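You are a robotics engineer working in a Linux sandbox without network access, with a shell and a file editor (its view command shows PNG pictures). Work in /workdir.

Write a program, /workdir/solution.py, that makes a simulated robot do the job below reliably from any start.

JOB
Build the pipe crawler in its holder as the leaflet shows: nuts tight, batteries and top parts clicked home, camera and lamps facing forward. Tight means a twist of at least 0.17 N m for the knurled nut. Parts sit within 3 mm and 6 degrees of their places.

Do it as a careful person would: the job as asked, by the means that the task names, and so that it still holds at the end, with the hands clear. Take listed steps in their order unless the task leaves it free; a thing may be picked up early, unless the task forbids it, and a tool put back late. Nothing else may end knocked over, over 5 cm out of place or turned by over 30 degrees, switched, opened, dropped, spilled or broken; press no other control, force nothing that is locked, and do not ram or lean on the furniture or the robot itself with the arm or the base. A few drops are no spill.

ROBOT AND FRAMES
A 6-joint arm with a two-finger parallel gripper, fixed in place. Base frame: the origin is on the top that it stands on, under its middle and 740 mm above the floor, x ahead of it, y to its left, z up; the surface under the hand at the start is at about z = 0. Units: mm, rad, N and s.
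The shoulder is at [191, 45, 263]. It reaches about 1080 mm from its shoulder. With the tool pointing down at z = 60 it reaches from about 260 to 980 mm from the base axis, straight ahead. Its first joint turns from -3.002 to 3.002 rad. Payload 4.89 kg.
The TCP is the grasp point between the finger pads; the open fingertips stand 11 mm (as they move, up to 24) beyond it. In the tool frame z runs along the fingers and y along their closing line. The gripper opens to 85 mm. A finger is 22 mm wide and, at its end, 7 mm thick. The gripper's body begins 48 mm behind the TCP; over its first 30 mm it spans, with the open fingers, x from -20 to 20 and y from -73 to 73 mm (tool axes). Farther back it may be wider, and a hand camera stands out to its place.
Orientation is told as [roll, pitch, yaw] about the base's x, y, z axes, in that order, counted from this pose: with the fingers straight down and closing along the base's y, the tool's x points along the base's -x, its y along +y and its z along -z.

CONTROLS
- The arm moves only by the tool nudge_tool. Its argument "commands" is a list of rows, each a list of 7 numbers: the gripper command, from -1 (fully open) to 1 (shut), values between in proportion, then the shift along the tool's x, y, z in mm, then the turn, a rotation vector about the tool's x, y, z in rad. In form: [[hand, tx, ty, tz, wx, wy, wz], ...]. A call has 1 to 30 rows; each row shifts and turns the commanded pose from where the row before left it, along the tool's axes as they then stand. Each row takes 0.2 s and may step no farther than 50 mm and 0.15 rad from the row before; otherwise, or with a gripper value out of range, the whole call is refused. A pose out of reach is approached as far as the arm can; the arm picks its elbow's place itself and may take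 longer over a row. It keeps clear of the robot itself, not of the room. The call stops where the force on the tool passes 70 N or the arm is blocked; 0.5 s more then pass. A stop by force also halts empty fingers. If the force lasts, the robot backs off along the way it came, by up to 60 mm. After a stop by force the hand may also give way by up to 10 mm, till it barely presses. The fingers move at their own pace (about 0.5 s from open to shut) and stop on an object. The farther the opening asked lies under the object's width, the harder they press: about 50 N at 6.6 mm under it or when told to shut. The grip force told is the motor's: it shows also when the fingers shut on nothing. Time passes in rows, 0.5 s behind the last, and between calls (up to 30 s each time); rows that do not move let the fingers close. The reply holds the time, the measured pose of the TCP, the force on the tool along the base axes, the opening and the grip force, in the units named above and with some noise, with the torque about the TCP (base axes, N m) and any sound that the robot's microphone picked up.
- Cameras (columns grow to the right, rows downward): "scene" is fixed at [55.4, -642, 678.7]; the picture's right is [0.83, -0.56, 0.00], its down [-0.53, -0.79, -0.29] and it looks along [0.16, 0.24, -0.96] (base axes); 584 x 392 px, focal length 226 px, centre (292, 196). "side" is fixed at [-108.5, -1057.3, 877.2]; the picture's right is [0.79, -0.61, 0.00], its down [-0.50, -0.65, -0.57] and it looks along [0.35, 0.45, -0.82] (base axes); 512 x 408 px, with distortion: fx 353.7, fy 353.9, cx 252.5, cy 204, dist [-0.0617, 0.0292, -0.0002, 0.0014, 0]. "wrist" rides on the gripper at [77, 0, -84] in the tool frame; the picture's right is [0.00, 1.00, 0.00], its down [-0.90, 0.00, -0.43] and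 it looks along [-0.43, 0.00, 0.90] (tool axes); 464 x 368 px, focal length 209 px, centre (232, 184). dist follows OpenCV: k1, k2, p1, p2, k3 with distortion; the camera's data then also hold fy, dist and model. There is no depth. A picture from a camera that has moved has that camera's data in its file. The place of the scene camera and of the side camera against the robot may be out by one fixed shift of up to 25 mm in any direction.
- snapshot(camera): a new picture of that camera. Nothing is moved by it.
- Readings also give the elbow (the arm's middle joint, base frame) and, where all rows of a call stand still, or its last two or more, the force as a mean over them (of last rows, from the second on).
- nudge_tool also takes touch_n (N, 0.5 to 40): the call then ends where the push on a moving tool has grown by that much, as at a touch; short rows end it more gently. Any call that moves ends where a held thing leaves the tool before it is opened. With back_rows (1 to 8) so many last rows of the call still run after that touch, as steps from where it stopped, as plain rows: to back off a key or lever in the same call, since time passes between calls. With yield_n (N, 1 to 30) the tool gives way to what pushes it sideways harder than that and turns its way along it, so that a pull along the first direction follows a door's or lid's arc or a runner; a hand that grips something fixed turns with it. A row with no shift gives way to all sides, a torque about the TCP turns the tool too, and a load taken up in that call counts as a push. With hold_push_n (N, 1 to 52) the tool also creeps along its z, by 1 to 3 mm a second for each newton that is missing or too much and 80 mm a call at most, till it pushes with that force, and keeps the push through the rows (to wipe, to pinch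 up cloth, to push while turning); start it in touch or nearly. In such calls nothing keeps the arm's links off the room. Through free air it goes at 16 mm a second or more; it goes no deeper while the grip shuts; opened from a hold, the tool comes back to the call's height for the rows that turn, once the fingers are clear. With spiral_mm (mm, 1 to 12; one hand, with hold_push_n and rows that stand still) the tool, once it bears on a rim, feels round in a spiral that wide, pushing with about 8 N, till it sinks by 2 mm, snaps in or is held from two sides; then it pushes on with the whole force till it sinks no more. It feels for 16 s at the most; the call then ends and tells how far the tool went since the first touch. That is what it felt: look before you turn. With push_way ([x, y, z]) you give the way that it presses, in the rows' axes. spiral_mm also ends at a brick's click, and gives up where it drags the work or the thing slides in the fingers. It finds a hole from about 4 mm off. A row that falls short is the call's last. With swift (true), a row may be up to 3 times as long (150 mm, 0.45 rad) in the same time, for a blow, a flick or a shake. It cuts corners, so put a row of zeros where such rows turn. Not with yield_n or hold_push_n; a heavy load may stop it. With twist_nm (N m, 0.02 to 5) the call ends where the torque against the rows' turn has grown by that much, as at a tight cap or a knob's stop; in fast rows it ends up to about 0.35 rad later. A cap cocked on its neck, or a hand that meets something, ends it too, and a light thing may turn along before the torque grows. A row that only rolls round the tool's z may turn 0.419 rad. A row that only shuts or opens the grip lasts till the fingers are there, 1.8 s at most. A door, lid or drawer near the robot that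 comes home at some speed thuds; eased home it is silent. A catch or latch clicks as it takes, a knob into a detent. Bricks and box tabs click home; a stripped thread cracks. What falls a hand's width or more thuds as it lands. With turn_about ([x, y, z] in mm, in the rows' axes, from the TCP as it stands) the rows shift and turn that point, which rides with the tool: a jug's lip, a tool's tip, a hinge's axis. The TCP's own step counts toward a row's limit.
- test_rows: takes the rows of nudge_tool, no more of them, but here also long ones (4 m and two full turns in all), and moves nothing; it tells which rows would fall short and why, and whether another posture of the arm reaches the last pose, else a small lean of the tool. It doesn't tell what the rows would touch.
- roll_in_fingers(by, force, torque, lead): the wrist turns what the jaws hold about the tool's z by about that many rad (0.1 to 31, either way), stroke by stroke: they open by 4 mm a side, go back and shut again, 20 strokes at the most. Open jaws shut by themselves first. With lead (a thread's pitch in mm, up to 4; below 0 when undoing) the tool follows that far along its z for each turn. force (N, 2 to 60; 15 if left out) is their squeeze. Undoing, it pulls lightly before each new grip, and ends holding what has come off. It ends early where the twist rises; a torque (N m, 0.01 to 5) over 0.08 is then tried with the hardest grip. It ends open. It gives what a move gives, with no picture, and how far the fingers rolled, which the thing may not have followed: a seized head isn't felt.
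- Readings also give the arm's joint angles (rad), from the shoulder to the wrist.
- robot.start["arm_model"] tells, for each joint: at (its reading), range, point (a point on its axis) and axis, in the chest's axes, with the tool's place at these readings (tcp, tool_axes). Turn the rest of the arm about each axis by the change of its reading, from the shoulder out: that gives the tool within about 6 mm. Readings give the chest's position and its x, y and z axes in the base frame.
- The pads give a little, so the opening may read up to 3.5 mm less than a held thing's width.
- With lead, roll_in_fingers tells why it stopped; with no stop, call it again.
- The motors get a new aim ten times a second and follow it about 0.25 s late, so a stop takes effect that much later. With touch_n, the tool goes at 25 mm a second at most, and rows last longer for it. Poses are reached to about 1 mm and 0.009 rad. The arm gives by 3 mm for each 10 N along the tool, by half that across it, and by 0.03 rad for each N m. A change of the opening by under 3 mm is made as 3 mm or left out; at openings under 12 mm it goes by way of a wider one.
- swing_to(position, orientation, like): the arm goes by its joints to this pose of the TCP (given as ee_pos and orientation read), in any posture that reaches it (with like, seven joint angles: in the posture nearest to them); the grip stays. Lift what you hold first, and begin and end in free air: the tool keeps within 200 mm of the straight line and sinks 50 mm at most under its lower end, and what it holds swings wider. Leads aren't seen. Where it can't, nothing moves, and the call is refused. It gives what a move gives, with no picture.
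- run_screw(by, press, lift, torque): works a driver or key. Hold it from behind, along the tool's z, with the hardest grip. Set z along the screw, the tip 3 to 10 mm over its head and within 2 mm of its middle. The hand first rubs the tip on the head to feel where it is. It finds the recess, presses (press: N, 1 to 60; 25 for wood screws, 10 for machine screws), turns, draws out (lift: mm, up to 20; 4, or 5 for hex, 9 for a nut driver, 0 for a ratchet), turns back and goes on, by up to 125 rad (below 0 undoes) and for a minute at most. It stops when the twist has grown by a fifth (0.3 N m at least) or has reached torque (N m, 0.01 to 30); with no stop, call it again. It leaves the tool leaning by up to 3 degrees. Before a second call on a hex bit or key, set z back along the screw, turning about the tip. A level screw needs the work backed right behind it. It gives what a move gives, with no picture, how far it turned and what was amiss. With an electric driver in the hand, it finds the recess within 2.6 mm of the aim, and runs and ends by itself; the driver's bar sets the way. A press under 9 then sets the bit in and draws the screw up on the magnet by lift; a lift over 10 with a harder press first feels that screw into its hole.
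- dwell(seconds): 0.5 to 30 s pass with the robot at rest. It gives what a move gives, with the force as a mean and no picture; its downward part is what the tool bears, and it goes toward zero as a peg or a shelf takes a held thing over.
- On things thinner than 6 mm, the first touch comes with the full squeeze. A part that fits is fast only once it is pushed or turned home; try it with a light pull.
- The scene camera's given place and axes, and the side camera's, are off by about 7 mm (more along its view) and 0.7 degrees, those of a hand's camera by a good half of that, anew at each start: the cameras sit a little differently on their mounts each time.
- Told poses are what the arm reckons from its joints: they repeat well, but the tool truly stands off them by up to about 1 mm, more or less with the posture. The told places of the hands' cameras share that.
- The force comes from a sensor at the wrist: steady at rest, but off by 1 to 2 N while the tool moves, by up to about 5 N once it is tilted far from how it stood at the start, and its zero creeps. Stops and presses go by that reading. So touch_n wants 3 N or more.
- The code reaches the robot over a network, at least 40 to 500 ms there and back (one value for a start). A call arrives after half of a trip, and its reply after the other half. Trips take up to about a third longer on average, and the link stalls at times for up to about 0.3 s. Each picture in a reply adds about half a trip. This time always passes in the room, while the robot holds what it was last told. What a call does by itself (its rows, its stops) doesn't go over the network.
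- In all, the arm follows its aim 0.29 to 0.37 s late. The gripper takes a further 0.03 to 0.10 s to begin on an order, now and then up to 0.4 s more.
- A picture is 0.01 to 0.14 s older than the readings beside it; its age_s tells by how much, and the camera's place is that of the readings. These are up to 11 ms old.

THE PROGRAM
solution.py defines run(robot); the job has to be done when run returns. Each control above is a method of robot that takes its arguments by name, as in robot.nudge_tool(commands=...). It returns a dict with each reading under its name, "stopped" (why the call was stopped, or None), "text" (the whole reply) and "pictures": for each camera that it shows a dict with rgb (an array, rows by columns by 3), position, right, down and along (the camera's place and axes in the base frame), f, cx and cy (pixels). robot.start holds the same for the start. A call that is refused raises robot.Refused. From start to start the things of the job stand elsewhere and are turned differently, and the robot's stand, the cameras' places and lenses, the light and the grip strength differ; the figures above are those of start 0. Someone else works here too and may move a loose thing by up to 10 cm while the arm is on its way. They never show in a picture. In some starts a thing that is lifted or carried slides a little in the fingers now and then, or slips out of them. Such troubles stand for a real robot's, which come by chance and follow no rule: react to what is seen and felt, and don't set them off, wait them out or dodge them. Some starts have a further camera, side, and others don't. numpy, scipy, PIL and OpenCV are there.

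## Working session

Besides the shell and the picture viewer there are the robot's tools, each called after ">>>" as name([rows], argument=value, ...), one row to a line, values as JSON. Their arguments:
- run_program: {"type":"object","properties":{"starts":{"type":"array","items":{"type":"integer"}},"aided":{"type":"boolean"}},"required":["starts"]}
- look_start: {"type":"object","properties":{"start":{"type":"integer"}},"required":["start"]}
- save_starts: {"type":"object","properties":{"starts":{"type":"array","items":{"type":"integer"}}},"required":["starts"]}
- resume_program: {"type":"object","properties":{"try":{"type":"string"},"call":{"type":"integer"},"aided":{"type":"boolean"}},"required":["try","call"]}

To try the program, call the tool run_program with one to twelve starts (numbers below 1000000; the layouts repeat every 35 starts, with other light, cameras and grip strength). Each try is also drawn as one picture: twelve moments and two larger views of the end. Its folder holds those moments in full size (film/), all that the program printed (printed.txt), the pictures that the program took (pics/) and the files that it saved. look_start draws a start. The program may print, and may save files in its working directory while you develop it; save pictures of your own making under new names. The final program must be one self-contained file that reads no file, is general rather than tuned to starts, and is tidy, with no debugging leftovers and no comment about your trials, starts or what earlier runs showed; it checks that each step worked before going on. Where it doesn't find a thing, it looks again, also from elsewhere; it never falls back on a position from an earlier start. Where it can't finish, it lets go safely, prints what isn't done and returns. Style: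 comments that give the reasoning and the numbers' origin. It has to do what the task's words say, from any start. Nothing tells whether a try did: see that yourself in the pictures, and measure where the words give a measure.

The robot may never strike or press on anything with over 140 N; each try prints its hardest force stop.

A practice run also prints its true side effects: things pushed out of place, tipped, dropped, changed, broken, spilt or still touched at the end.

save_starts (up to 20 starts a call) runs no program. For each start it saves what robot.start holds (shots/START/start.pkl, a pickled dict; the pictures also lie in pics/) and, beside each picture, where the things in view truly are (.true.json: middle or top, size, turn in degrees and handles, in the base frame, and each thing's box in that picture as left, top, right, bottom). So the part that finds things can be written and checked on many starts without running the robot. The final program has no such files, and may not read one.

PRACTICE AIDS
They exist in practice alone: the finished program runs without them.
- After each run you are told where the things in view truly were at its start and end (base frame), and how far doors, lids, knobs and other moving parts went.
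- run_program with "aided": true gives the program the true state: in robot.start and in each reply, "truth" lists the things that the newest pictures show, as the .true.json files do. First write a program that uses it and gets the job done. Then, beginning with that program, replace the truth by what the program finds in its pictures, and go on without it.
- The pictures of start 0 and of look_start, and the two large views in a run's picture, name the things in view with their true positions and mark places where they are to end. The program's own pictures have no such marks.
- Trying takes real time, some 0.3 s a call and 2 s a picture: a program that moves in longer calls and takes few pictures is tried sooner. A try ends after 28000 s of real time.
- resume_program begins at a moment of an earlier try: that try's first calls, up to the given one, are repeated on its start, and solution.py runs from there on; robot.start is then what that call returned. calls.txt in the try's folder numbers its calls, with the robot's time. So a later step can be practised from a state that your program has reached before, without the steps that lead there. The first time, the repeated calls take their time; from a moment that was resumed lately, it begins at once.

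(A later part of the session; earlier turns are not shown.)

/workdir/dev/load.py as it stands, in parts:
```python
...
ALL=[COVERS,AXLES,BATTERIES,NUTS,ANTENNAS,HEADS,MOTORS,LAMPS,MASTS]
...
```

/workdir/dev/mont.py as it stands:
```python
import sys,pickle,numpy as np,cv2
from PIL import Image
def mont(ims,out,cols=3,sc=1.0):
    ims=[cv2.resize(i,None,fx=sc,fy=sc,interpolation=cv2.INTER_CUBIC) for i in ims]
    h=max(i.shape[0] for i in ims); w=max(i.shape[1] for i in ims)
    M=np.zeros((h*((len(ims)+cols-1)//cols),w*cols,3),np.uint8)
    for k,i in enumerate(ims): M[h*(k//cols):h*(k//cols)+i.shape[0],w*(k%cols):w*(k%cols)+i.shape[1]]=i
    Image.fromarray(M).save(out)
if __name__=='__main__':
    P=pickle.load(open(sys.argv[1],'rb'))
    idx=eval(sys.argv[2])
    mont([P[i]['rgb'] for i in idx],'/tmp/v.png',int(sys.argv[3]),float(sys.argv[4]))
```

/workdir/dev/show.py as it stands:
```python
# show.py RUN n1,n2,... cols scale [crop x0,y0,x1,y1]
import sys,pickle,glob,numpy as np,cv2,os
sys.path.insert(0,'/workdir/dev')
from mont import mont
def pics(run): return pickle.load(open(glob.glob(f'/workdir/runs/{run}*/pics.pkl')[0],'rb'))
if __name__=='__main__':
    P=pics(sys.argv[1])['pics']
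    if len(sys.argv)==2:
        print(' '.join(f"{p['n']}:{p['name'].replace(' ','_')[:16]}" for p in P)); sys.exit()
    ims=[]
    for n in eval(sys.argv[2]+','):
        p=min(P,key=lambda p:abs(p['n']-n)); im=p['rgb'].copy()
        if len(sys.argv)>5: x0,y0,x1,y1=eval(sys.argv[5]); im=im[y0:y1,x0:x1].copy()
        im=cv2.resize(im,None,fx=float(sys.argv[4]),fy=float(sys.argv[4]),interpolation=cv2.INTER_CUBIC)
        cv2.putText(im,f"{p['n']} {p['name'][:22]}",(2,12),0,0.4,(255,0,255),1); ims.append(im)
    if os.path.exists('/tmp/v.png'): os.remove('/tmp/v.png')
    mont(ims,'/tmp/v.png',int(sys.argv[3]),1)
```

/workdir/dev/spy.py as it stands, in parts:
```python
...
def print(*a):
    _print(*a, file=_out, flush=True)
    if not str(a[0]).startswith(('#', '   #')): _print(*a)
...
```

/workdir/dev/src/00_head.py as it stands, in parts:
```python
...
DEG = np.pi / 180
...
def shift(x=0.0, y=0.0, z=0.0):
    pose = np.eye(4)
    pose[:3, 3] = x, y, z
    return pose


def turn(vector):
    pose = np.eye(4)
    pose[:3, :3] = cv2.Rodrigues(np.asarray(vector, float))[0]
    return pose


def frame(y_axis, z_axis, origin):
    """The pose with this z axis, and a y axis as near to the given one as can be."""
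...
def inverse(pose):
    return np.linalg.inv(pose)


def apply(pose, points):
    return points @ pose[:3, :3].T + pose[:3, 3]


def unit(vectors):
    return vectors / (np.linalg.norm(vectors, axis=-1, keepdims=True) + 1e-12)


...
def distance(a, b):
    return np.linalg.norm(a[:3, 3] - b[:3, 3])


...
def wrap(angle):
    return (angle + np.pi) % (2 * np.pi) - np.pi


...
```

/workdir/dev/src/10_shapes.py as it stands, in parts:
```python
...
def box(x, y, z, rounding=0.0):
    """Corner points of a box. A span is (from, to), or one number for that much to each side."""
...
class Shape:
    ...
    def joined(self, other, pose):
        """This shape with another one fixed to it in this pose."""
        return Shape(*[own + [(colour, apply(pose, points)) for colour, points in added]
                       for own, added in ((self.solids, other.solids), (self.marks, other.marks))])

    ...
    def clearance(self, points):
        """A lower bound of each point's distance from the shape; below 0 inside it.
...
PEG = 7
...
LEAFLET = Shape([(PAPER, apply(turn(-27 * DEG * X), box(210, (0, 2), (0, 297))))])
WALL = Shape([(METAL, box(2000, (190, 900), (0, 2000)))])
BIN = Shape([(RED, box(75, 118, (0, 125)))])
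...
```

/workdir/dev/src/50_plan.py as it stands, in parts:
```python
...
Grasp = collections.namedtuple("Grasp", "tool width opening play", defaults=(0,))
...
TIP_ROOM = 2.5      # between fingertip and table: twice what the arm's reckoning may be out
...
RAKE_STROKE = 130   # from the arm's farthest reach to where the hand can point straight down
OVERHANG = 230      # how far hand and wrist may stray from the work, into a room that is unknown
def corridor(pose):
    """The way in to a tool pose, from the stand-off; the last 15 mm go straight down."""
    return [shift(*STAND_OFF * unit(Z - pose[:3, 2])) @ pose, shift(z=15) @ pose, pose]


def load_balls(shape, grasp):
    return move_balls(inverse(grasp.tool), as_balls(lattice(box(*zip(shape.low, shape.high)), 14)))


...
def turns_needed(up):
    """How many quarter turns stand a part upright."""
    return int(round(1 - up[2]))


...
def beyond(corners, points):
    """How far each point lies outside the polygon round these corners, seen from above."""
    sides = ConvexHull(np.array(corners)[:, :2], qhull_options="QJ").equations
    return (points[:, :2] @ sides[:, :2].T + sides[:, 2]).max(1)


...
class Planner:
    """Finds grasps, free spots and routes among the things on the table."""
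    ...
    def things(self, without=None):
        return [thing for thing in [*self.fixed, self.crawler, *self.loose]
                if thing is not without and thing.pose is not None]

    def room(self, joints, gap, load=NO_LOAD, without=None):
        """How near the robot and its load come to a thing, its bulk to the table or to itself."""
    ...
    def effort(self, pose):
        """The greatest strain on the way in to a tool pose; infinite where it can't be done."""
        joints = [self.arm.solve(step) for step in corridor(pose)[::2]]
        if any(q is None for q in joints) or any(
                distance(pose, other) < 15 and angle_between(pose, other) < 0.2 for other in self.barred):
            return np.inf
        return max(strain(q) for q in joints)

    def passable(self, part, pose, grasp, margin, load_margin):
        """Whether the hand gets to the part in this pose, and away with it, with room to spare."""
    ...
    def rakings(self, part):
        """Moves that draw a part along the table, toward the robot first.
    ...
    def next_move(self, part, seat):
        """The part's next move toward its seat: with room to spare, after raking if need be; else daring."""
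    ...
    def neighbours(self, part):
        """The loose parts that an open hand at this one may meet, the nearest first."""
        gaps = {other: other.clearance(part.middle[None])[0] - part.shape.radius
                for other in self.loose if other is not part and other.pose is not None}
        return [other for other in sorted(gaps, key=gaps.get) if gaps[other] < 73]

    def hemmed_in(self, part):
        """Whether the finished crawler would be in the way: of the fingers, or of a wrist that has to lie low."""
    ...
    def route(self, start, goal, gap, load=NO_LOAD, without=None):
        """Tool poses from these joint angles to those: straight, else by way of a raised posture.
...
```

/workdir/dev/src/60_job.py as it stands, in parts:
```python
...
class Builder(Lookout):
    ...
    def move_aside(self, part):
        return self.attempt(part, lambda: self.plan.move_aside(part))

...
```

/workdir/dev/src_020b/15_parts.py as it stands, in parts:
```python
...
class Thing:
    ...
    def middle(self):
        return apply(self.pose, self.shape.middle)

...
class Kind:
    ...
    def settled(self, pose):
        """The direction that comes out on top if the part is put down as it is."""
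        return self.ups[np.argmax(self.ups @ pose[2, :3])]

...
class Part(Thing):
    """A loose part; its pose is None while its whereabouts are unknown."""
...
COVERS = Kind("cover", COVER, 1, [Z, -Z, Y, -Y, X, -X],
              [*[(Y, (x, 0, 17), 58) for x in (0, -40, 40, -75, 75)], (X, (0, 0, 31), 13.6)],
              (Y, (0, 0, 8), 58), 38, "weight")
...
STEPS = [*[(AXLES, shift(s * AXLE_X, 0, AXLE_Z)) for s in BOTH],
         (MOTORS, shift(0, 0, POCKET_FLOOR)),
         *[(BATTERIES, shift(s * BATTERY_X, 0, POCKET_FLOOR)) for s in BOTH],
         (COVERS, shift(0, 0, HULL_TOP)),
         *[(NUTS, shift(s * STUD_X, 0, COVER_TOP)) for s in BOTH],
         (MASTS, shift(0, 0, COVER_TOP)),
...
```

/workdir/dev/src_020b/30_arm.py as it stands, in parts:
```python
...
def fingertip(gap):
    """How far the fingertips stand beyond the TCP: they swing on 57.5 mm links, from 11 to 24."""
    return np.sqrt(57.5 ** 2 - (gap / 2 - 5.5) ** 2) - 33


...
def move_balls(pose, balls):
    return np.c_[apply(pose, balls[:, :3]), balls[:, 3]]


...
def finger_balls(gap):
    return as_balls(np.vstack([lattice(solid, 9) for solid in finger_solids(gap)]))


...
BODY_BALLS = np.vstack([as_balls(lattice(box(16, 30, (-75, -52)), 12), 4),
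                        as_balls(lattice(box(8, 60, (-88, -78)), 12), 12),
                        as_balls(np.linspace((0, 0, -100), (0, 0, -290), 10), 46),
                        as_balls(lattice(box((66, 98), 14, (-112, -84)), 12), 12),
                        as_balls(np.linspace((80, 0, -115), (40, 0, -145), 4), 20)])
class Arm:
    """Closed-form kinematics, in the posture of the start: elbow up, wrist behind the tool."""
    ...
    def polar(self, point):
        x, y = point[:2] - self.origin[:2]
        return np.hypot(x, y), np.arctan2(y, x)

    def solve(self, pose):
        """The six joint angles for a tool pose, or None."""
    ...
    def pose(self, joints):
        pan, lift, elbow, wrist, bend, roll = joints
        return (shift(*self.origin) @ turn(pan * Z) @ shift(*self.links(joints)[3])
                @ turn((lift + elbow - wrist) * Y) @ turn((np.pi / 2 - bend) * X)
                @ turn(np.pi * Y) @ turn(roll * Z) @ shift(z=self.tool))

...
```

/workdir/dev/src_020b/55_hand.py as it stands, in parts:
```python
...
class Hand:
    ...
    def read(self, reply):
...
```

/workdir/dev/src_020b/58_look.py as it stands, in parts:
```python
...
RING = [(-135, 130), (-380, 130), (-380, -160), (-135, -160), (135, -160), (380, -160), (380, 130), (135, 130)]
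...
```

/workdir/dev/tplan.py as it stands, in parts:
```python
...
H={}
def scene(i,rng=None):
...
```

```bash
cd /workdir/dev; cat load.py tplan.py tfar.py spy.py tipped.py build.sh; ls ../shots | head -50; ls ../runs | tail -40
```

```text
import glob,sys,time,pickle
for f in sorted(glob.glob('/workdir/dev/src/*.py')): exec(compile(open(f).read(),f,'exec'))
exec(open('/workdir/dev/truthpose.py').read())
from tr import *
np.set_printoptions(suppress=True,precision=2,linewidth=170)
from show import pics
from mont import mont
import os
def view_of(p,start):
    cit=inverse(Hand(type('R',(),{'start':start})).pose)@camera_pose(start['pictures']['wrist'])
    tool=camera_pose(p)@inverse(cit)
    v=View(p,p['err'],[Thing(gripper_shape(round(p['gap'])),tool),Thing(STAND,np.eye(4))]); v.tool=tool; v.p=p
    return v
def overlay(v,things,sc=3,crop=None,others=()):
    im=cv2.resize(v.rgb.astype(np.uint8),None,fx=sc,fy=sc,interpolation=cv2.INTER_CUBIC); allp=[]
    for k,t in enumerate(things):
        pts,_=t.shape.outline(apply(inverse(t.pose),v.eye),np.linalg.norm(t.middle-v.eye)/v.focal*1.5); pts=apply(t.pose,pts); pts=pts[v.sees(pts,others)]
        px=(v.project(pts)+.5)*sc-.5; allp.append(px)
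        for x,y in px: im[min(int(round(y)),len(im)-1),int(round(x))]=[(255,0,255),(0,255,255),(0,255,0)][k%3]
    if crop:
        c=((v.project(things[0].middle)+.5)*sc).astype(int); w,h=crop; x0=int(np.clip(c[0]-w//2,0,im.shape[1]-w)); y0=int(np.clip(c[1]-h//2,0,im.shape[0]-h)); im=im[y0:y0+h,x0:x0+w]
    return im
def save(ims,cols,sc=1):
    if os.path.exists('/tmp/v.png'): os.remove('/tmp/v.png')
    mont(ims,'/tmp/v.png',cols,sc)
def cview_of(p,start):
    v0=view_of(p,start); H=p['crawler']
    v=ColourView(p,H[:3,3] if H is not None else v0.tool[:3,3]*(1,1,0),p['err'],v0.robot); v.tool=v0.tool; v.p=p; return v
CC=np.array([(0,0,0),(150,150,255),(255,255,0),(255,140,0),(255,0,0),(0,200,0),(0,0,255),(0,255,255),(255,255,255),(150,130,90)],float)
def paint(v):
    c=v.colours.copy(); c[PAPER]*=1.01; k=c.argmax(0); m=c.max(0)[...,None].clip(0,1); return (CC[k]*m+(1-m)*np.array([255,0,255])*.6).astype(np.uint8)
def perr(kind,pose,T):
    """error to nearest truth of this kind: mm, degrees (modulo twins)"""
    ts=[t for t in T if KINDS.get(t['name']) is kind]; m=apply(pose,kind.shape.middle)
    if not ts: return 999,999,None
    t=min(ts,key=lambda t:np.linalg.norm(t['centre']-m)); P=truth_pose(t)
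    a=min(angle_between(pose@w,P) for w in kind.twins)/DEG
    if kind is AXLES: a=np.arccos(abs(pose[:3,1]@P[:3,1]).clip(0,1))/DEG
    if kind is NUTS: a=np.arccos((pose[:3,2]@P[:3,2]).clip(-1,1))/DEG
    return np.linalg.norm(t['centre']-m),a,t
ALL=[COVERS,AXLES,BATTERIES,NUTS,ANTENNAS,HEADS,MOTORS,LAMPS,MASTS]
def planner_at(D,n):
    p=min(D['pics'],key=lambda p:abs(p['n']-n)); s=D['start']; P=Planner(Arm(s),shift(*s['ee_pos'])); H=P.crawler.pose=p['crawler']; P.clutter=55
    P.fixed+=[Thing(sh,q) for sh,q in zip((LEAFLET,WALL,BIN),p['fixed'][1:])]
    K={k.name:k for k in ALL}; P.loose=[Part(K[a],b) for a,b in p['loose']]
    first=next(q for q in D['pics'] if q['loose'] and all(b is not None for a,b in q['loose']))
    P.on_table=list(apply(H,np.vstack([np.zeros(3),box(250,230,0)])))+[apply(b,K[a].shape.middle) for a,b in first['loose']]
    P.visited+=[apply(H,np.array([x,y,0])) for x,y in RING]
    for k,seat in STEPS[:p['seated']]: P.crawler.shape=P.crawler.shape.joined(k.shape,seat)
    return P,p
def tum(start,name): return pickle.load(open(glob.glob(f'/workdir/runs/019_start{start}/t*{name}.pkl')[0],'rb'))
def crop_at(p,point,half=45,sc=3,label=''):
    v=View(p,p['err']); x,y=v.project(np.array(point,float)).round().astype(int)
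    im=cv2.copyMakeBorder(p['rgb'],half,half,half,half,0)[max(y,0):max(y,0)+2*half,max(x,0):max(x,0)+2*half]
    if im.shape[:2]!=(2*half,2*half): im=np.zeros((2*half,2*half,3),np.uint8)
    im=cv2.resize(im,None,fx=sc,fy=sc,interpolation=cv2.INTER_CUBIC); cv2.putText(im,f"{p['n']} {label}",(2,12),0,0.4,(255,0,255),1); return im
exec(open('load.py').read())
H={}
def scene(i,rng=None):
    s=start(i); P=Planner(Arm(s),shift(*s['ee_pos'])); T=truth(i)
    for t in T:
        if t['name']=='crawler hull': P.crawler.pose=truth_pose(t)
        elif t['name']=='crawler leaflet': P.fixed+=[Thing(LEAFLET,truth_pose(t)),Thing(WALL,truth_pose(t))]
        elif t['name'] in KINDS:
            if rng is not None: t=dict(t,yaw=rng.uniform(-180,180))
            k=KINDS[t['name']]; P.loose.append(Part(k,on_table(k.shape,truth_pose(t))))
    if P.crawler.pose is None: return None,None
    P.on_table=[t.middle for t in [P.crawler,*P.loose]]+list(apply(P.crawler.pose,box(250,230,0)))
    P.clutter=55
    return P,s
if __name__=='__main__':
  rng=np.random.default_rng(int(sys.argv[2])) if len(sys.argv)>2 else None
  for i in eval(sys.argv[1]):
    P,s=scene(i,rng)
    if P is None: print(i,'no hull'); continue
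    t0=time.time(); q=np.delete(s['joint angles'],2); log=[]
    for part in P.loose:
        if P.hemmed_in(part):
            m=P.move_aside(part); log.append(f'aside {part.kind.name} {bool(m) or "FAIL"}')
            if m: part.pose=m.target
    for kind,seat in STEPS:
        c=[p for p in P.loose if p.kind is kind]
        if not c: continue
        part=c[0]; n=0
        while True:
            m=P.next_move(part,seat)
            r=P.arm.polar(part.middle)
            if m is None:
                log.append(f'FAIL {kind.name} r={r[0]:.0f} x-az={wrap(np.arctan2(part.pose[1,0],part.pose[0,0])-r[1])/DEG:.0f} n={n}'); break
            n+=1
            if P.daring: log.append('daring '+kind.name)
            try:
                a=P.arm.solve(corridor(m.source@m.grasp.tool)[0]); b=P.arm.solve(corridor(m.target@m.grasp.tool)[0])
                P.route(q,a,85); P.route(a,b,m.grasp.width,load_balls(part.shape,m.grasp),part); q=b
            except Setback as e: log.append(f'ROUTE {kind.name}')
            e=P.effort(m.source@m.grasp.tool)
            if e>3: log.append(f'eff {kind.name} {e:.1f} r={r[0]:.0f}')
            part.pose=m.target
            if m.seat is not None: break
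        P.loose.remove(part); P.crawler.shape=P.crawler.shape.joined(kind.shape,seat); log.append(n)
    print(i,f'{time.time()-t0:.1f}s',''.join(str(x) for x in log if isinstance(x,int)),[x for x in log if isinstance(x,str)],flush=True)
exec(open('load.py').read())
exec(open('tplan.py').read().split("if __name__")[0])
P,s=scene(12)
lamps=[p for p in P.loose if p.kind is LAMPS]
part=max(lamps,key=lambda l:P.arm.polar(l.middle)[0])
p0=part.pose.copy(); c=part.middle*(1,1,0)
for yaw in range(0,360,20):
    part.pose=shift(*c)@turn(yaw*DEG*Z)@shift(*-c)@p0
    t=time.time(); h=P.hemmed_in(part); t1=time.time(); m=P.move_aside(part)
    print(yaw, h, m and (P.daring, m.grasp.width, round(m.grasp.play,1), round(P.room(P.arm.solve(m.source@m.grasp.tool),m.grasp.opening,without=part),1)), round(t1-t,1), round(time.time()-t1,1))


# ======================= dev only
import pickle, time, traceback
np.set_printoptions(suppress=True, precision=2, linewidth=200)
_out = open('log.txt', 'w'); _print = print
def print(*a):
    _print(*a, file=_out, flush=True)
    if not str(a[0]).startswith(('#', '   #')): _print(*a)
LOG = []; CTX = {'b': None, 'tag': [], 'last': None, 'seen': []}
TXT = 300
def terr(kind, pose, T=None):
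    T = T or CTX['last']
    if pose is None: return 'None'
    m = apply(pose, kind.shape.middle)
    ts = [t for t in T or [] if KINDS.get(t['name']) is kind]
    if not ts: return f'at {m.round()} up {pose[2, :3].round(2)}'
    t = min(ts, key=lambda t: np.linalg.norm(t['centre'] - m)); d = m - t['centre']; tilt = np.arccos(pose[2, 2].clip(-1, 1)) / DEG
    a = kind.askew(pose, truth_pose(t)) / DEG if kind is not NUTS else tilt - t['tilt']
    return f"err {d.round(1)} {a:.0f}deg tilt {tilt:.0f}/{t['tilt']} z {t['centre'][2]:.0f}" + ' !!' * bool(np.linalg.norm(d) > 3.5)
class Spy:
    def __init__(s, r): s.r = r; s.start = r.start; s.Refused = r.Refused; s.n = 0
    def __getattr__(s, name):
        def call(**k):
            o = getattr(s.r, name)(**k); s.n += 1; b = CTX['b']; tag = '/'.join(CTX['tag'])
            if name == 'snapshot':
                CTX['last'] = o.get('truth'); CTX['seen'] += o.get('truth') or []
                p = dict(o['pictures'][k['camera']]); p.update(name=tag, n=s.n, gap=b.hand.gap, ee=b.hand.pose, truth=o.get('truth'), err=b.camera_error, crawler=b.crawler.pose,
                    seated=len(b.fitted), loose=[(x.kind.name, x.pose) for x in b.plan.loose], fixed=[x.pose for x in b.plan.fixed], cam=k['camera']); LOG.append(p)
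            elif name != 'test_rows':
                opts = {a[:6]: v for a, v in k.items() if a != 'commands'}
                lines = [l for l in o['text'].split('\n') if not l.startswith('joints allow') and l.split(':')[0] not in ('t', 'ee_pos', 'orientation', 'contact_force', 'moment', 'finger_gap', 'finger_force', 'joint angles', 'elbow', 'chest position', 'chest axes', 'mean force', 'truth')]
                txt = ' | '.join(lines).replace('the force on the tool changed by as much as was asked', 'TOUCH').replace("; the commanded pose now lies on the row's line, as far along as the tool got", '').replace('; the commanded pose is now the measured one', '').replace('it sank and bears again, or is held from two sides', 'SANK').replace('the tool went since the first touch', 'went')
                quiet = 'set_down' in tag and 'TOUCH' in txt and k.get('touch_n') == 4 and 'heard' not in txt
                if not quiet and ((opts and 'touch_n' not in k) or o['stopped'] or 'heard' in txt):
                    e = CTX.get('end'); d = (np.array(o['ee_pos']) - e[:3, 3]) if e is not None else np.full(3, 99)
                    print(f"   #{s.n} {name[:4]} {opts} d={(d if abs(d).max() < 60 else np.array(o['ee_pos'])).round(1)} F={o['contact_force']} gap={o['finger_gap']} {txt[:TXT]}".replace("'", ''))
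            return o
        return call
def say(*a): b = CTX['b']; print(f"#{b.robot.n} t={b.hand.reply['t']:.0f}", *a)
def traced(name, show=None, cls=None):
    cls = cls or Builder; old = getattr(cls, name)
    def new(self, *a, **k):
        CTX['tag'].append(name + ''.join(' ' + x.kind.name for x in a if isinstance(x, Part))); before = CTX['b'].crawler.pose; t0 = time.process_time()
        try: out = old(self, *a, **k)
        finally: CTX['tag'].pop()
        if show: say(name, *show(self, out, before, *a), f'cpu {time.process_time() - t0:.0f}' * (time.process_time() - t0 > 3))
        return out
    setattr(cls, name, new)
def dpose(a, b):
    E = inverse(a) @ b; return f"{E[:3, 3].round(1)} {(turn_vector(E) / DEG).round(1)}"
def run(robot, inner=run):
    t0 = time.process_time(); init = Builder.__init__
    def hooked(self, r): CTX['b'] = self; init(self, r)
    Builder.__init__ = hooked
    try: inner(Spy(robot))
    except Exception: print(traceback.format_exc()[-1500:])
    verdict()
    print('cpu', round(time.process_time() - t0), 'pics', len(LOG))
    pickle.dump(dict(start=robot.start, pics=LOG), open('pics.pkl', 'wb'))
_best = Search.best
def _logged(self, shape, *a, **k):
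    m = _best(self, shape, *a, **k); CTX.setdefault('scores', []).append(m); return m
Search.best = _logged
def verdict():
    T = {}
    for t in CTX['seen'][-400:]:
        T[t.get('id') or (t['name'], tuple(np.round(np.array(t['centre']) / 20)))] = t
    ts = [t for p in LOG[-3:] for t in p['truth'] or []]
    hull = [t for t in CTX['seen'] if t['name'] == 'crawler hull']
    if not hull: return
    H, out = truth_pose(hull[-1]), []
    for kind, seat in STEPS:
        c = [t for t in ts if KINDS.get(t['name']) is kind]
        if not c: continue
        m = apply(H @ seat, kind.shape.middle); t = min(c, key=lambda t: np.linalg.norm(t['centre'] - m)); d = (t['centre'] - m) @ H[:3, :3]
        yaw = min(abs(wrap((t['yaw'] - hull[-1]['yaw']) * DEG + 2 * np.pi * k / len(kind.twins))) for k in range(len(kind.twins))) / DEG
        out.append(f"{kind.name.split()[-1]} {np.hypot(*d[:2]):.1f}/{d[2]:.1f}/{t.get('tilt', 0) * (kind is not AXLES)}/{yaw * (kind is not NUTS):.0f}")
    _print('verdict xy/z/tilt/yaw', 'hull z', hull[-1]['centre'][2], *out, file=_out, flush=True)
def scores(n): out = [round(float(m.score), 2) for m in CTX.get('scores', [])[-n:]]; CTX['scores'] = []; return out
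def hull_err(s):
    t = [t for t in CTX['seen'] if t['name'] == 'crawler hull']
    return dpose(truth_pose(t[-1]), s.crawler.pose) if t else s.crawler.pose[:3, 3]
traced('find_hull', lambda s, o, c: (scores(9), hull_err(s)))
traced('find_surroundings', lambda s, o, c: (scores(9), [apply(inverse(s.crawler.pose), t.pose[:3, 3])[:2].round() for t in s.plan.fixed[1:]]))
traced('calibrate', lambda s, o, c, *a: (dpose(np.eye(4), s.camera_error), 'hull', hull_err(s)))
def _named(s, o, c, v, parts):
    if not parts: return ()
    sc = {m.pose.tobytes(): m.score for m in CTX['scores'] if m.pose is not None}; CTX['scores'] = []
    errs = [(p, terr(p.kind, p.pose, CTX['seen'])) for p in parts]
    return len(v), *[f"{p.kind.name.split()[-1]} {sc.get(p.pose.tobytes(), 0) if p.pose is not None else 0:.2f}" + f' ({e})' * ('!!' in e or e == 'None') for p, e in errs]
traced('name_parts', _named)
traced('locate', lambda s, o, c, p, l: (p.kind.name, scores(2), o, terr(p.kind, p.pose)))
traced('study', lambda s, o, c, p, place, r: (p.kind.name, place.round(), scores(5), terr(p.kind, o.pose)))
traced('find', lambda s, o, c, p: (p.kind.name, terr(p.kind, p.pose), p.middle.round()))
traced('take', lambda s, o, c, m: ('move' if m.seat is None else 'seat', 'LODGED' * m.lodged, 'gap', s.hand.gap, 'of', m.grasp.width, 'play %.0f' % m.grasp.play * bool(m.grasp.play > 0), 'r %.0f' % s.arm.polar(m.source[:3, 3])[0], 'DARING' * s.plan.daring))
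def _carry(s, o, c, p, m):
    d = distance(o.grasp.tool, m.grasp.tool); held = s.hand.pose @ inverse(o.grasp.tool); e = terr(p.kind, held)
    return ('SLID %.0f' % d if d else '', e)
traced('carry', _carry); traced('set_down'); traced('fit_in'); traced('inspect'); traced('recover', lambda *a: ())
traced('measure_crawler', lambda s, o, c, *a: (dpose(c, s.crawler.pose),)); traced('rake', lambda *a: ())
def _seat(s, o, c, k, pose, views, others):
    t = Thing(k.shape, pose); q = fit(t, views, IN_SEAT, others); return k.name, len(views), f'{q:.2f}', o, dpose(pose, t.pose), terr(k, pose)
traced('in_seat', _seat)
_clasp = Hand.clasp
def _clasp2(self):
    out = _clasp(self); print(f'   #{self.robot.n} clasp gap {self.gap} lean {np.arccos(-self.pose[2, 2].clip(-1, 1)) / DEG:.0f} force {self.reply["finger_force"]}'); return out
Hand.clasp = _clasp2
_touch = Hand.touch
def _touch2(self, pose):
    CTX['end'] = shift(z=SLIDE / 2 if any('fit_in' in t for t in CTX['tag']) else SLIDE + 2) @ pose; return _touch(self, pose)
Hand.touch = _touch2
# dev: takes each part for its seat tipped in the fingers, once
_rng = np.random.default_rng(); _done = set(); _take = Builder.take
def _tipped(self, move):
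    key = len(self.fitted)
    if move.seat is not None and not move.lodged and key not in _done and key >= 2:
        _done.add(key); kind = STEPS[key][0]
        a = _rng.choice([-1, 1]) * _rng.uniform(6, 11) * (0.4 if kind is COVERS else 1)
        up = {HEADS: 10, MASTS: 6, ANTENNAS: 2, LAMPS: 4, NUTS: 2}.get(kind, 3)
        print(f'#TIP {kind.name} {a:.0f}')
        c = fingertip(move.grasp.width) - 8
        move = move._replace(grasp=move.grasp._replace(tool=move.grasp.tool @ shift(z=c - up) @ turn(a * DEG * Y) @ shift(z=-c)))
    return _take(self, move)
Builder.take = _tipped
traced('press_level', lambda *a: ())
#!/bin/bash
# build.sh final | dev [extra files]
cd /workdir/dev
mode=$1; shift
case $mode in
 final) cat src/*.py > ../solution.py;;
 dev) cat src/*.py truthpose.py spy.py "$@" > ../solution.py;;
esac
python3 -c "exec(open('/workdir/solution.py').read())" && wc -l ../solution.py
0
1
10
11
12
13
14
15
16
17
18
19
2
20
21
22
23
24
25
26
27
28
29
3
30
31
32
33
34
35
36
37
38
39
4
40
41
42
43
44
45
46
47
48
49
5
50
51
52
53
019_start223
019_start224
019_start225
020_start315
020_start316
020_start317
020_start318
020_start319
020_start320
020_start321
020_start322
020_start323
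020_start324
020_start325
020_start326
021_start318
022_start318
023_start204
024_start327
024_start328
024_start329
024_start330
024_start331
024_start332
024_start333
024_start334
024_start335
024_start336
024_start337
024_start338
025_start332
026_start339
026_start340
026_start341
026_start342
026_start343
026_start344
026_start345
026_start346
027_start342
```

```bash
cd /workdir/dev; ls ../runs/*/pics.pkl | sed 's/.*runs.//; s/.pics.pkl//' | awk -F'start' '{print $2%35, $0}' | sort -n | tr '\n' ';'; echo; cat truthpose.py; cat tr.py; grep -n "cover" ../runs/026_start339/log.txt | head -20
```

```text
0 003_start0;0 004_start0;0 005_start0;0 007_start0;0 010_start0;0 013_start105;1 013_start106;1 015_start141;3 014_start108;5 015_start145;7 015_start147;7 018_start217;8 014_start113;9 015_start149;10 015_start150;10 016_start185;10 019_start220;11 008_start11;11 009_start11;11 019_start221;12 015_start152;12 016_start187;12 019_start222;12 024_start327;13 019_start223;13 024_start328;14 019_start224;14 024_start329;15 019_start225;15 024_start330;16 016_start191;16 024_start331;17 024_start332;18 024_start333;19 016_start194;19 024_start334;20 024_start335;21 024_start336;22 015_start162;22 024_start337;23 024_start338;24 015_start164;24 026_start339;25 026_start340;26 026_start341;27 026_start342;28 026_start343;29 026_start344;30 026_start345;31 013_start101;31 026_start346;32 013_start102;32 015_start172;33 013_start103;33 015_start173;34 013_start104;34 015_start174;
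KINDS={'wheel axle':AXLES,'gear motor':MOTORS,'battery pack':BATTERIES,'crawler cover':COVERS,'knurled nut':NUTS,'camera mast':MASTS,'camera head':HEADS,'head lamp':LAMPS,'stub antenna':ANTENNAS}
def truth_pose(t):
    R=turn(t['yaw']*DEG*Z); c=np.array(t['centre'],float)
    if t['name']=='crawler hull': return shift(c[0],c[1])@R
    if t['name']=='crawler leaflet': return shift(c[0],c[1])@R@shift(0,-96.5)
    k=KINDS[t['name']]; a=t.get('tilt',0)*DEG
    R=R@turn({BATTERIES:-Y,LAMPS:X,HEADS:X}.get(k,Y)*a)
    return shift(*(c-apply(R,k.shape.middle)))@R
def on_table(shape,P): return shift(z=-apply(P,shape.points)[:,2].min())@P
def fuse(shape,other,seat):
    return Shape(shape.solids+[(c,apply(seat,p)) for c,p in other.solids])
import pickle,json,numpy as np,glob
def truth(i):
    T={}
    for f in glob.glob(f'/workdir/shots/{i}/pics/*.true.json'):
        for t in json.load(open(f))['things']:
            T[(t['name'],tuple(t.get('centre',t.get('top',[]))))]=t
    return sorted(T.values(),key=lambda t:t['name'])
def start(i): return pickle.load(open(f'/workdir/shots/{i}/start.pkl','rb'))
4:#31 t=59 name_parts 7 axle 0.78 axle 0.78 motor 0.66 pack 0.73 pack 0.00 (None) cover 0.86 nut 0.84 nut 0.80 mast 0.65 head 0.79 antenna 0.75 lamp 0.81 lamp 0.74 cpu 31
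5:#47 t=130 name_parts 7 axle 0.00 axle 0.00 motor 0.00 pack 0.00 pack 0.59 cover 0.00 nut 0.00 nut 0.00 mast 0.00 head 0.00 antenna 0.00 lamp 0.00 lamp 0.00 
55:#150 t=453 recover 
106:#271 t=843 study cover [ 890. -571.   57.] [0.87, 0.83] err [-0.  -1.  -0.8] 180deg tilt 0/0 z 18 cpu 6
107:#271 t=843 find cover err [-0.  -1.  -0.8] 180deg tilt 0/0 z 18 [ 906. -585.   17.] cpu 10
109:#281 t=875 study cover [ 890. -572.   57.] [0.86, 0.71] err [-2.   0.4 -1.1] 179deg tilt 177/0 z 18 cpu 7
110:#281 t=875 find cover err [-2.   0.4 -1.1] 179deg tilt 177/0 z 18 [ 904. -584.   17.] cpu 11
111:#283 t=890 locate cover [0.61, 0.78] True err [-0.1 -1.7 -0.7] 0deg tilt 0/0 z 18 
113:#293 t=920 study cover [ 890. -573.   57.] [0.84, 0.83] err [-0.2 -0.8 -0.7] 180deg tilt 0/0 z 18 cpu 11
114:#293 t=920 find cover err [-0.2 -0.8 -0.7] 180deg tilt 0/0 z 18 [ 906. -585.   17.] cpu 16
116:#303 t=958 study cover [ 904. -558.   57.] [0.87, 0.88] err [ 0.  -0.9 -0.8] 1deg tilt 1/0 z 18 cpu 7
117:#303 t=958 find cover err [ 0.  -0.9 -0.8] 1deg tilt 1/0 z 18 [ 906. -585.   17.] cpu 11
119:#313 t=991 study cover [ 905. -558.   57.] [0.85, 0.83] err [-0.2 -0.9 -0.8] 180deg tilt 0/0 z 18 cpu 7
120:#313 t=991 find cover err [-0.2 -0.9 -0.8] 180deg tilt 0/0 z 18 [ 906. -585.   17.] cpu 10
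122:#323 t=1024 study cover [ 890. -586.   57.] [0.86, 0.82] err [-0.1 -1.  -0.7] 180deg tilt 0/0 z 18 cpu 6
123:#323 t=1024 find cover err [-0.1 -1.  -0.7] 180deg tilt 0/0 z 18 [ 906. -585.   17.] cpu 10
125:#334 t=1062 study cover [ 890. -558.   72.] [0.86, 0.83] err [ 0.1 -0.9 -0.8] 180deg tilt 0/0 z 18 cpu 6
126:#334 t=1062 find cover err [ 0.1 -0.9 -0.8] 180deg tilt 0/0 z 18 [ 906. -585.   17.] cpu 10
128:#344 t=1096 study cover [ 890. -572.   57.] [0.86, 0.88] err [-0.1 -1.  -0.8] 1deg tilt 0/0 z 18 cpu 6
129:#344 t=1096 find cover err [-0.1 -1.  -0.8] 1deg tilt 0/0 z 18 [ 906. -585.   17.] cpu 10
```

```bash
cd /workdir/dev; ./py <<'EOF'
exec(open('load.py').read())
import re
S={}
for f in sorted(glob.glob('/workdir/runs/*/pics.pkl')):
    m=re.search(r'(\d+)_start(\d+)',f); run,st=int(m[1]),int(m[2])
    if run<13: continue
    try:
        D=pickle.load(open(f,'rb'))
        p=next(q for q in D['pics'] if q.get('loose') and len(q['loose'])==13 and all(b is not None for a,b in q['loose']))
    except Exception as e:
        print(run,st,'skip',repr(e)[:50]); continue
    s={k:v for k,v in D['start'].items() if k not in('pictures','truth')}
    S[st]=dict(start=s,crawler=p['crawler'],fixed=p['fixed'],loose=p['loose'])
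pickle.dump(S,open('scenes.pkl','wb'))
print(sorted((k%35,k,len(v['fixed'])) for k,v in S.items()))
print(set(range(35))-{k%35 for k in S})
EOF
```

```text
13 101 skip StopIteration()
13 102 skip StopIteration()
13 103 skip StopIteration()
13 104 skip StopIteration()
13 105 skip StopIteration()
13 106 skip StopIteration()
19 220 skip StopIteration()
19 221 skip StopIteration()
19 222 skip StopIteration()
19 223 skip StopIteration()
19 224 skip StopIteration()
19 225 skip StopIteration()
24 331 skip StopIteration()
[(1, 141, 4), (3, 108, 4), (5, 145, 4), (7, 147, 4), (7, 217, 4), (8, 113, 4), (9, 149, 4), (10, 150, 4), (10, 185, 4), (12, 152, 4), (12, 187, 4), (12, 327, 4), (13, 328, 4), (14, 329, 4), (15, 330, 4), (16, 191, 4), (17, 332, 4), (18, 333, 4), (19, 194, 4), (19, 334, 4), (20, 335, 4), (21, 336, 4), (22, 162, 4), (22, 337, 4), (23, 338, 4), (24, 164, 4), (24, 339, 4), (25, 340, 4), (26, 341, 4), (27, 342, 4), (28, 343, 4), (29, 344, 4), (30, 345, 4), (31, 346, 4), (32, 172, 4), (33, 173, 4), (34, 174, 4)]
{0, 2, 4, 6, 11}
```

```bash
cd /workdir/dev; cat > tplan2.py <<'EOF'
exec(open('load.py').read())
exec(open('tplan.py').read().split("if __name__")[0])
SC=pickle.load(open('scenes.pkl','rb'))
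def scene2(i):
    if i not in SC: return scene(i)
    d=SC[i]; s=d['start']; P=Planner(Arm(s),shift(*s['ee_pos'])); H=P.crawler.pose=d['crawler']; P.clutter=55
    P.fixed+=[Thing(sh,q) for sh,q in zip((LEAFLET,WALL,BIN),d['fixed'][1:])]
    K={k.name:k for k in ALL}; P.loose=[Part(K[a],b) for a,b in d['loose']]
    P.on_table=list(apply(H,np.vstack([np.zeros(3),box(250,230,0)])))+[p.middle for p in P.loose]
    P.visited+=[H[:3,3]]+[apply(H,np.array([x,y,0])) for x,y in RING]
    return P,s
def simulate(P,s):
    q=np.delete(s['joint angles'],2); log=[]
    for part in P.loose:
        if P.hemmed_in(part):
            m=P.move_aside(part); log.append(f'aside {part.kind.name} r={P.arm.polar(part.middle)[0]:.0f} {bool(m) or "FAIL"} {"daring"*P.daring}')
            if m: part.pose=m.target
    for kind,seat in STEPS:
        c=sorted([p for p in P.loose if p.kind is kind],key=lambda p:1e3*turns_needed(kind.settled(p.pose))+distance(p.pose,P.crawler.pose@seat))
        if not c: continue
        part=c[0]; n=0
        while n<6:
            m=P.next_move(part,seat)
            r=P.arm.polar(part.middle)
            if m is None:
                nb=next((o for o in P.neighbours(part) if P.move_aside(o)),None)
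                if nb is not None and n<4:
                    log.append(f'neighbour {nb.kind.name} of {kind.name}'); nb.pose=P.move_aside(nb).target; n+=1; continue
                log.append(f'FAIL {kind.name} r={r[0]:.0f} x-az={wrap(np.arctan2(part.pose[1,0],part.pose[0,0])-r[1])/DEG:.0f} n={n}'); break
            n+=1
            if P.daring: log.append(f'daring {kind.name} r={r[0]:.0f}')
            if m.raked: log.append(f'rake {kind.name} r={r[0]:.0f}')
            try:
                a=P.arm.solve(corridor(m.source@m.grasp.tool)[0]); b=P.arm.solve(corridor(m.target@m.grasp.tool)[0])
                P.route(q,a,85); P.route(a,b,m.grasp.width,load_balls(part.shape,m.grasp),part); q=b
            except Setback as e: log.append(f'ROUTE {kind.name}')
            e=P.effort(m.source@m.grasp.tool)
            if e>3.5: log.append(f'eff {kind.name} {e:.1f} r={r[0]:.0f}')
            part.pose=m.target
            if m.seat is not None: break
        P.loose.remove(part); P.crawler.shape=P.crawler.shape.joined(kind.shape,seat); log.append(n)
    return ''.join(str(x) for x in log if isinstance(x,int)),[x for x in log if isinstance(x,str)]
LAYOUT={k%35:k for k in sorted(SC)}; LAYOUT.update({0:0,4:4,6:6,11:11,2:37})
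if __name__=='__main__':
  for l in eval(sys.argv[1]):
    P,s=scene2(LAYOUT[l])
    if P is None: print(l,'no hull'); continue
    t0=time.time(); out=simulate(P,s)
    print(l,f'{time.time()-t0:.0f}s',*out,flush=True)
EOF
(OMP_NUM_THREADS=1 python3 tplan2.py "range(0,35,2)" > /tmp/a.txt 2>&1 &  OMP_NUM_THREADS=1 python3 tplan2.py "range(1,35,2)" > /tmp/b.txt 2>&1; wait); cat /tmp/a.txt /tmp/b.txt | sort -n
```

```text
0 20s 1212311133322 []
1 29s 1113211132333 []
2 16s 1223211133222 []
3 16s 1113311133322 ['aside wheel axle r=564 True ']
4 25s 1113321133232 []
5 13s 1112321133233 []
6 19s 1213311132323 []
7 9s 1112311132332 ['rake antenna r=1022']
8 27s 1212221233333 []
9 20s 1213211133333 ['aside camera mast r=1019 True ']
10 12s 1113211222322 ['aside head lamp r=1053 True daring']
11 10s 1112211123322 []
12 39s 1212211233322 ['aside head lamp r=1053 True daring']
13 16s 1112211223223 []
14 14s 1222311122232 ['aside battery pack r=439 True ']
15 13s 1213311132323 []
16 9s 1122211223222 ['aside battery pack r=710 True ']
17 19s 1212221122333 []
18 14s 1212311232322 ['aside knurled nut r=668 True ']
19 16s 1213211132322 []
20 12s 1112221133232 ['aside wheel axle r=508 True ', 'aside gear motor r=470 True ']
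21 10s 1113311122312 []
22 13s 1113211133432 ['aside battery pack r=532 True ', 'rake antenna r=995']
23 13s 1112211133233 []
24 14s 1113201132332 ['aside cover r=1028 FAIL daring', 'aside head lamp r=686 True daring', 'FAIL cover r=1028 x-az=-71 n=0']
25 8s 1113312222323 []
26 18s 1112211123333 []
27 7s 1112222222232 []
28 12s 1112211123323 []
29 11s 1113311133233 []
30 20s 1212311233322 ['aside wheel axle r=480 True ']
31 8s 1112211132222 ['aside camera head r=590 True ']
32 20s 1113211133323 []
33 12s 1123211132222 []
34 14s 1213211233322 []
```

```bash
cd /workdir/dev; ./py <<'EOF'
exec(open('tplan2.py').read().split("if __name__=='__main__':\n  for l")[0])
P,s=scene2(339)
for p in P.loose: print(p.kind.name,p.middle.round(),np.round(P.arm.polar(p.middle),2))
print('hull',P.crawler.pose[:3,3], np.arctan2(P.crawler.pose[1,0],P.crawler.pose[0,0])/DEG, [t.pose[:3,3] for t in P.fixed])
part=next(p for p in P.loose if p.kind is COVERS)
self=P
fingers, pose = finger_balls(0), part.pose
inward, top = unit((self.arm.origin - part.middle) * (1, 1, 0)), apply(pose, part.shape.points)[:, 2].max()
def why(tool,gap,without):
    joints=self.arm.solve(tool)
    if joints is None: return 'reach'
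    pose = self.arm.pose(joints)
    long_links, wrist = self.arm.balls(joints)
    body = move_balls(pose, BODY_BALLS)
    front = np.vstack([body, wrist]); bulk = np.vstack([front, long_links[6:]])
    balls = np.vstack([bulk, move_balls(pose, finger_balls(round(gap)))])
    d={'table':(bulk[:, 2] - bulk[:, 3]).min(),'self':(cdist(body[:, :3], long_links[:, :3]) - body[:, 3:] - long_links[:, 3]).min(),'over':OVERHANG - (beyond(self.on_table + self.visited, front) + front[:, 3]).max()}
    for t in self.things(without): d[t.kind.name if isinstance(t,Part) else 'crawler' if t is self.crawler else 'fixed']=min(clearance(balls,[t]),d.get('fixed',99) if not isinstance(t,Part) else 99)
    k=min(d,key=d.get); return f'{k} {d[k]:.0f}'
for yaw, aside, level, lean in itertools.product(sorted(range(-160, 181, 20), key=abs), (0, -0.65, 0.65),(TIP_ROOM, top + TIP_ROOM - PEG), (0, 30, 45)):
    way = apply(turn(yaw * DEG * Z), inward); across = np.cross(way, Z)
    tool = (shift(*part.middle[:2], level) @ shift(*aside * part.shape.radius * across) @ turn(-lean * DEG * across) @ frame(across, -Z, np.zeros(3)) @ shift(-11, 0, -fingertip(0)))
    if clearance(move_balls(tool, fingers), [part]) > 0 or self.effort(tool) == np.inf: continue
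    while clearance(move_balls(shift(*2 * way) @ tool, fingers), [part]) < TIP_ROOM - 0.1: tool = shift(*-way) @ tool
    grasp = Grasp(inverse(pose) @ tool, 0, 0)
    lane = [shift(*stroke * way) @ pose for stroke in np.linspace(0, RAKE_STROKE, 5)]
    print(yaw,aside,round(level),lean,'eff',round(self.effort(tool),1),[why(pl@grasp.tool,0,part) for pl in lane[::2]], why(corridor(tool)[0],85,part))
EOF
```

```text
wheel axle [ 404. -153.   33.] [377.05  -0.42]
wheel axle [ 346. -484.   33.] [562.55  -1.04]
gear motor [402. -15.  19.] [341.94  -0.04]
battery pack [ 715. -339.   12.] [737.45  -0.48]
battery pack [ 239. -316.   12.] [363.52  -1.06]
cover [ 906. -584.   18.] [1028.09   -0.6 ]
knurled nut [ 408. -381.    7.] [516.14  -0.83]
knurled nut [ 766. -434.    8.] [828.85  -0.55]
camera mast [ 670. -778.   12.] [988.42  -0.91]
camera head [ 547. -550.   16.] [734.11  -0.85]
antenna [ 564. -722.    9.] [880.21  -0.96]
head lamp [ 466. -414.   10.] [579.95  -0.8 ]
head lamp [ 588. -437.   10.] [685.55  -0.69]
hull [ 558.65 -318.71   -0.  ] -44.81486672489537 [array([0., 0., 0.]), array([ 606.06, -117.81,    1.67]), array([ 606.06, -117.81,    1.67]), array([1182.11, -483.58,   -0.01])]
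0 0 2 30 eff inf ['reach', 'fixed 40', 'knurled nut 29'] reach
0 0 2 45 eff inf ['reach', 'table 6', 'crawler -22'] reach
0 0 31 30 eff inf ['reach', 'fixed 40', 'fixed 40'] fixed 40
0 0 31 45 eff 0.0 ['crawler 30', 'crawler -8', 'crawler -14'] fixed 40
0 -0.65 2 30 eff inf ['reach', 'reach', 'fixed 40'] reach
0 -0.65 2 45 eff inf ['reach', 'reach', 'crawler -5'] reach
0 0.65 2 30 eff inf ['reach', 'knurled nut 30', 'knurled nut 32'] fixed 40
0 0.65 2 45 eff inf ['reach', 'table 6', 'knurled nut -4'] fixed 40
-20 0 2 45 eff inf ['reach', 'reach', 'knurled nut 3'] reach
-20 0 31 45 eff 0.6 ['table 34', 'knurled nut 19', 'crawler 24'] fixed 40
-20 -0.65 2 30 eff inf ['reach', 'reach', 'fixed 40'] reach
20 0 2 30 eff inf ['reach', 'fixed 40', 'fixed 40'] reach
20 0 2 45 eff inf ['reach', 'table 6', 'crawler 2'] fixed 40
20 0 31 30 eff inf ['reach', 'fixed 40', 'fixed 40'] fixed 40
20 0 31 45 eff 0.2 ['table 34', 'crawler 24', 'crawler 29'] fixed 40
20 -0.65 2 45 eff inf ['reach', 'reach', 'table 6'] reach
20 0.65 2 30 eff inf ['reach', 'knurled nut 31', 'crawler 31'] fixed 40
20 0.65 2 45 eff inf ['reach', 'crawler -4', 'crawler -41'] fixed 40
-40 0 31 45 eff inf ['reach', 'fixed 16', 'fixed -1'] fixed 40
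40 0 2 45 eff inf ['reach', 'reach', 'table 6'] reach
40 0 31 45 eff inf ['reach', 'table 34', 'table 34'] fixed 40
40 0.65 2 30 eff inf ['reach', 'fixed 40', 'fixed 40'] reach
40 0.65 2 45 eff inf ['reach', 'table 6', 'table 6'] fixed 40
```

```bash
cd /workdir/runs; grep -n -i "rake\|cover" 017_start199/log.txt | head -20; ls 026_start339 026_start339/film | head -40
```

```text
4:#31 t=53 name_parts 7 axle 0.71 axle 0.71 motor 0.60 pack 0.72 pack 0.00 (None) cover 0.78 nut 0.79 nut 0.74 mast 0.62 head 0.76 antenna 0.71 lamp 0.72 lamp 0.68 cpu 37
5:#47 t=121 name_parts 7 axle 0.00 axle 0.00 motor 0.00 pack 0.00 pack 0.66 cover 0.00 nut 0.00 nut 0.00 mast 0.00 head 0.00 antenna 0.00 lamp 0.00 lamp 0.00 
30:#97 t=240 recover 
46:#132 t=338 recover 
58:#161 t=407 recover 
87:#231 t=579 locate cover [0.73, 0.76] True err [ 0.2  0.9 -1.1] 179deg tilt 0/0 z 18 
88:#235 t=595 rake 
89:#245 t=618 study cover [ 791. -527.   57.] [0.85, 0.87] err [ 1.1  0.7 -0.9] 0deg tilt 0/0 z 18 cpu 4
90:#245 t=618 find cover err [ 1.1  0.7 -0.9] 0deg tilt 0/0 z 18 [ 802. -520.   17.] cpu 7
91:#247 t=627 locate cover [0.82, 0.82] True err [ 1.5  0.3 -0.9] 0deg tilt 0/0 z 18 
98:#262 t=666 in_seat cover 2 0.83 True [0.4 0.  0.2] [-0.   0.   0.2] err [ 0.3  1.2 -0.5] 1deg tilt 0/0 z 62 
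191:#457 t=1497 in_seat cover 3 0.83 True [-0.1  0.7 -0.6] [1.6 0.  0. ] err [1.2 0.7 0.6] 0deg tilt 0/0 z 61 
199:verdict xy/z/tilt/yaw hull z 52.0 axle 1.1/0.0/0/0 axle 1.4/0.0/0/0 motor 0.0/0.5/0/0 pack 0.2/0.4/0/1 pack 0.2/0.4/0/1 cover 1.0/-0.4/0/0 nut 0.7/-1.6/0/0 nut 0.7/-1.6/0/0 mast 1.0/-0.7/0/0 head 1.3/-1.0/0/0 antenna 0.8/-0.8/0/1 lamp 0.9/-0.8/0/0 lamp 0.9/-0.8/0/0
026_start339:
calls.txt
film
film.png
log.txt
pics
pics.pkl
printed.txt
solution.py

026_start339/film:
00_0s.png
01_40s.png
02_95s.png
03_146s.png
04_218s.png
05_271s.png
06_383s.png
07_508s.png
08_709s.png
09_1001s.png
10_1118s.png
11_1289s.png
```

```bash
cd /workdir/dev; ./py <<'EOF'
exec(open('tplan2.py').read().split("if __name__=='__main__':\n  for l")[0])
P,s=scene2(339)
part=next(p for p in P.loose if p.kind is COVERS)
def test(P,label):
    self=P; P.daring=False
    print(label,[ (m.target[:3,3].round()) for m in P.rakings(part)])
    fingers, pose = finger_balls(0), part.pose
    inward, top = unit((self.arm.origin - part.middle) * (1, 1, 0)), apply(pose, part.shape.points)[:, 2].max()
    for yaw, aside, level, lean in itertools.product((0,-20,20), (0,),(top + TIP_ROOM - PEG,), (45,)):
        way = apply(turn(yaw * DEG * Z), inward); across = np.cross(way, Z)
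        tool = (shift(*part.middle[:2], level) @ shift(*aside * part.shape.radius * across) @ turn(-lean * DEG * across) @ frame(across, -Z, np.zeros(3)) @ shift(-11, 0, -fingertip(0)))
        while clearance(move_balls(shift(*2 * way) @ tool, fingers), [part]) < TIP_ROOM - 0.1: tool = shift(*-way) @ tool
        grasp = Grasp(inverse(pose) @ tool, 0, 0)
        lane = [shift(*stroke * way) @ pose for stroke in np.linspace(0, RAKE_STROKE, 5)]
        load=load_balls(part.shape,grasp)
        print(yaw,'beyond',beyond([self.arm.origin, *self.on_table], lane[-1][None, :3, 3]),[ (round(self.room(self.arm.solve(pl@grasp.tool),0,without=part)),round(clearance(move_balls(pl@grasp.tool,load),self.things(part))), self.passable(part,pl,grasp,6,10)) for pl in lane])
test(P,'start')
for kind,seat in STEPS[:5]:
    p=next(p for p in P.loose if p.kind is kind); P.loose.remove(p); P.crawler.shape=P.crawler.shape.joined(kind.shape,seat)
test(P,'at its turn')
EOF
```

```text
start [array([ 831., -478.,    0.])]
0 beyond [-104.49] [(30, 40, True), (16, 40, True), (-8, 40, False), (-22, 40, False), (-14, 11, False)]
-20 beyond [-71.77] [(34, 40, True), (33, 40, True), (19, 40, True), (18, 40, True), (24, 33, True)]
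20 beyond [-105.12] [(34, 40, True), (31, 40, True), (24, 40, True), (20, 36, True), (29, 3, False)]
at its turn []
0 beyond [-104.49] [(22, 40, True), (1, 40, False), (-10, 40, False), (-22, 40, False), (-14, 11, False)]
-20 beyond [-71.77] [(23, 40, True), (3, 40, False), (1, 40, False), (4, 40, False), (8, 33, True)]
20 beyond [-105.12] [(34, 40, True), (18, 40, True), (5, 40, False), (1, 36, False), (6, 3, False)]
```

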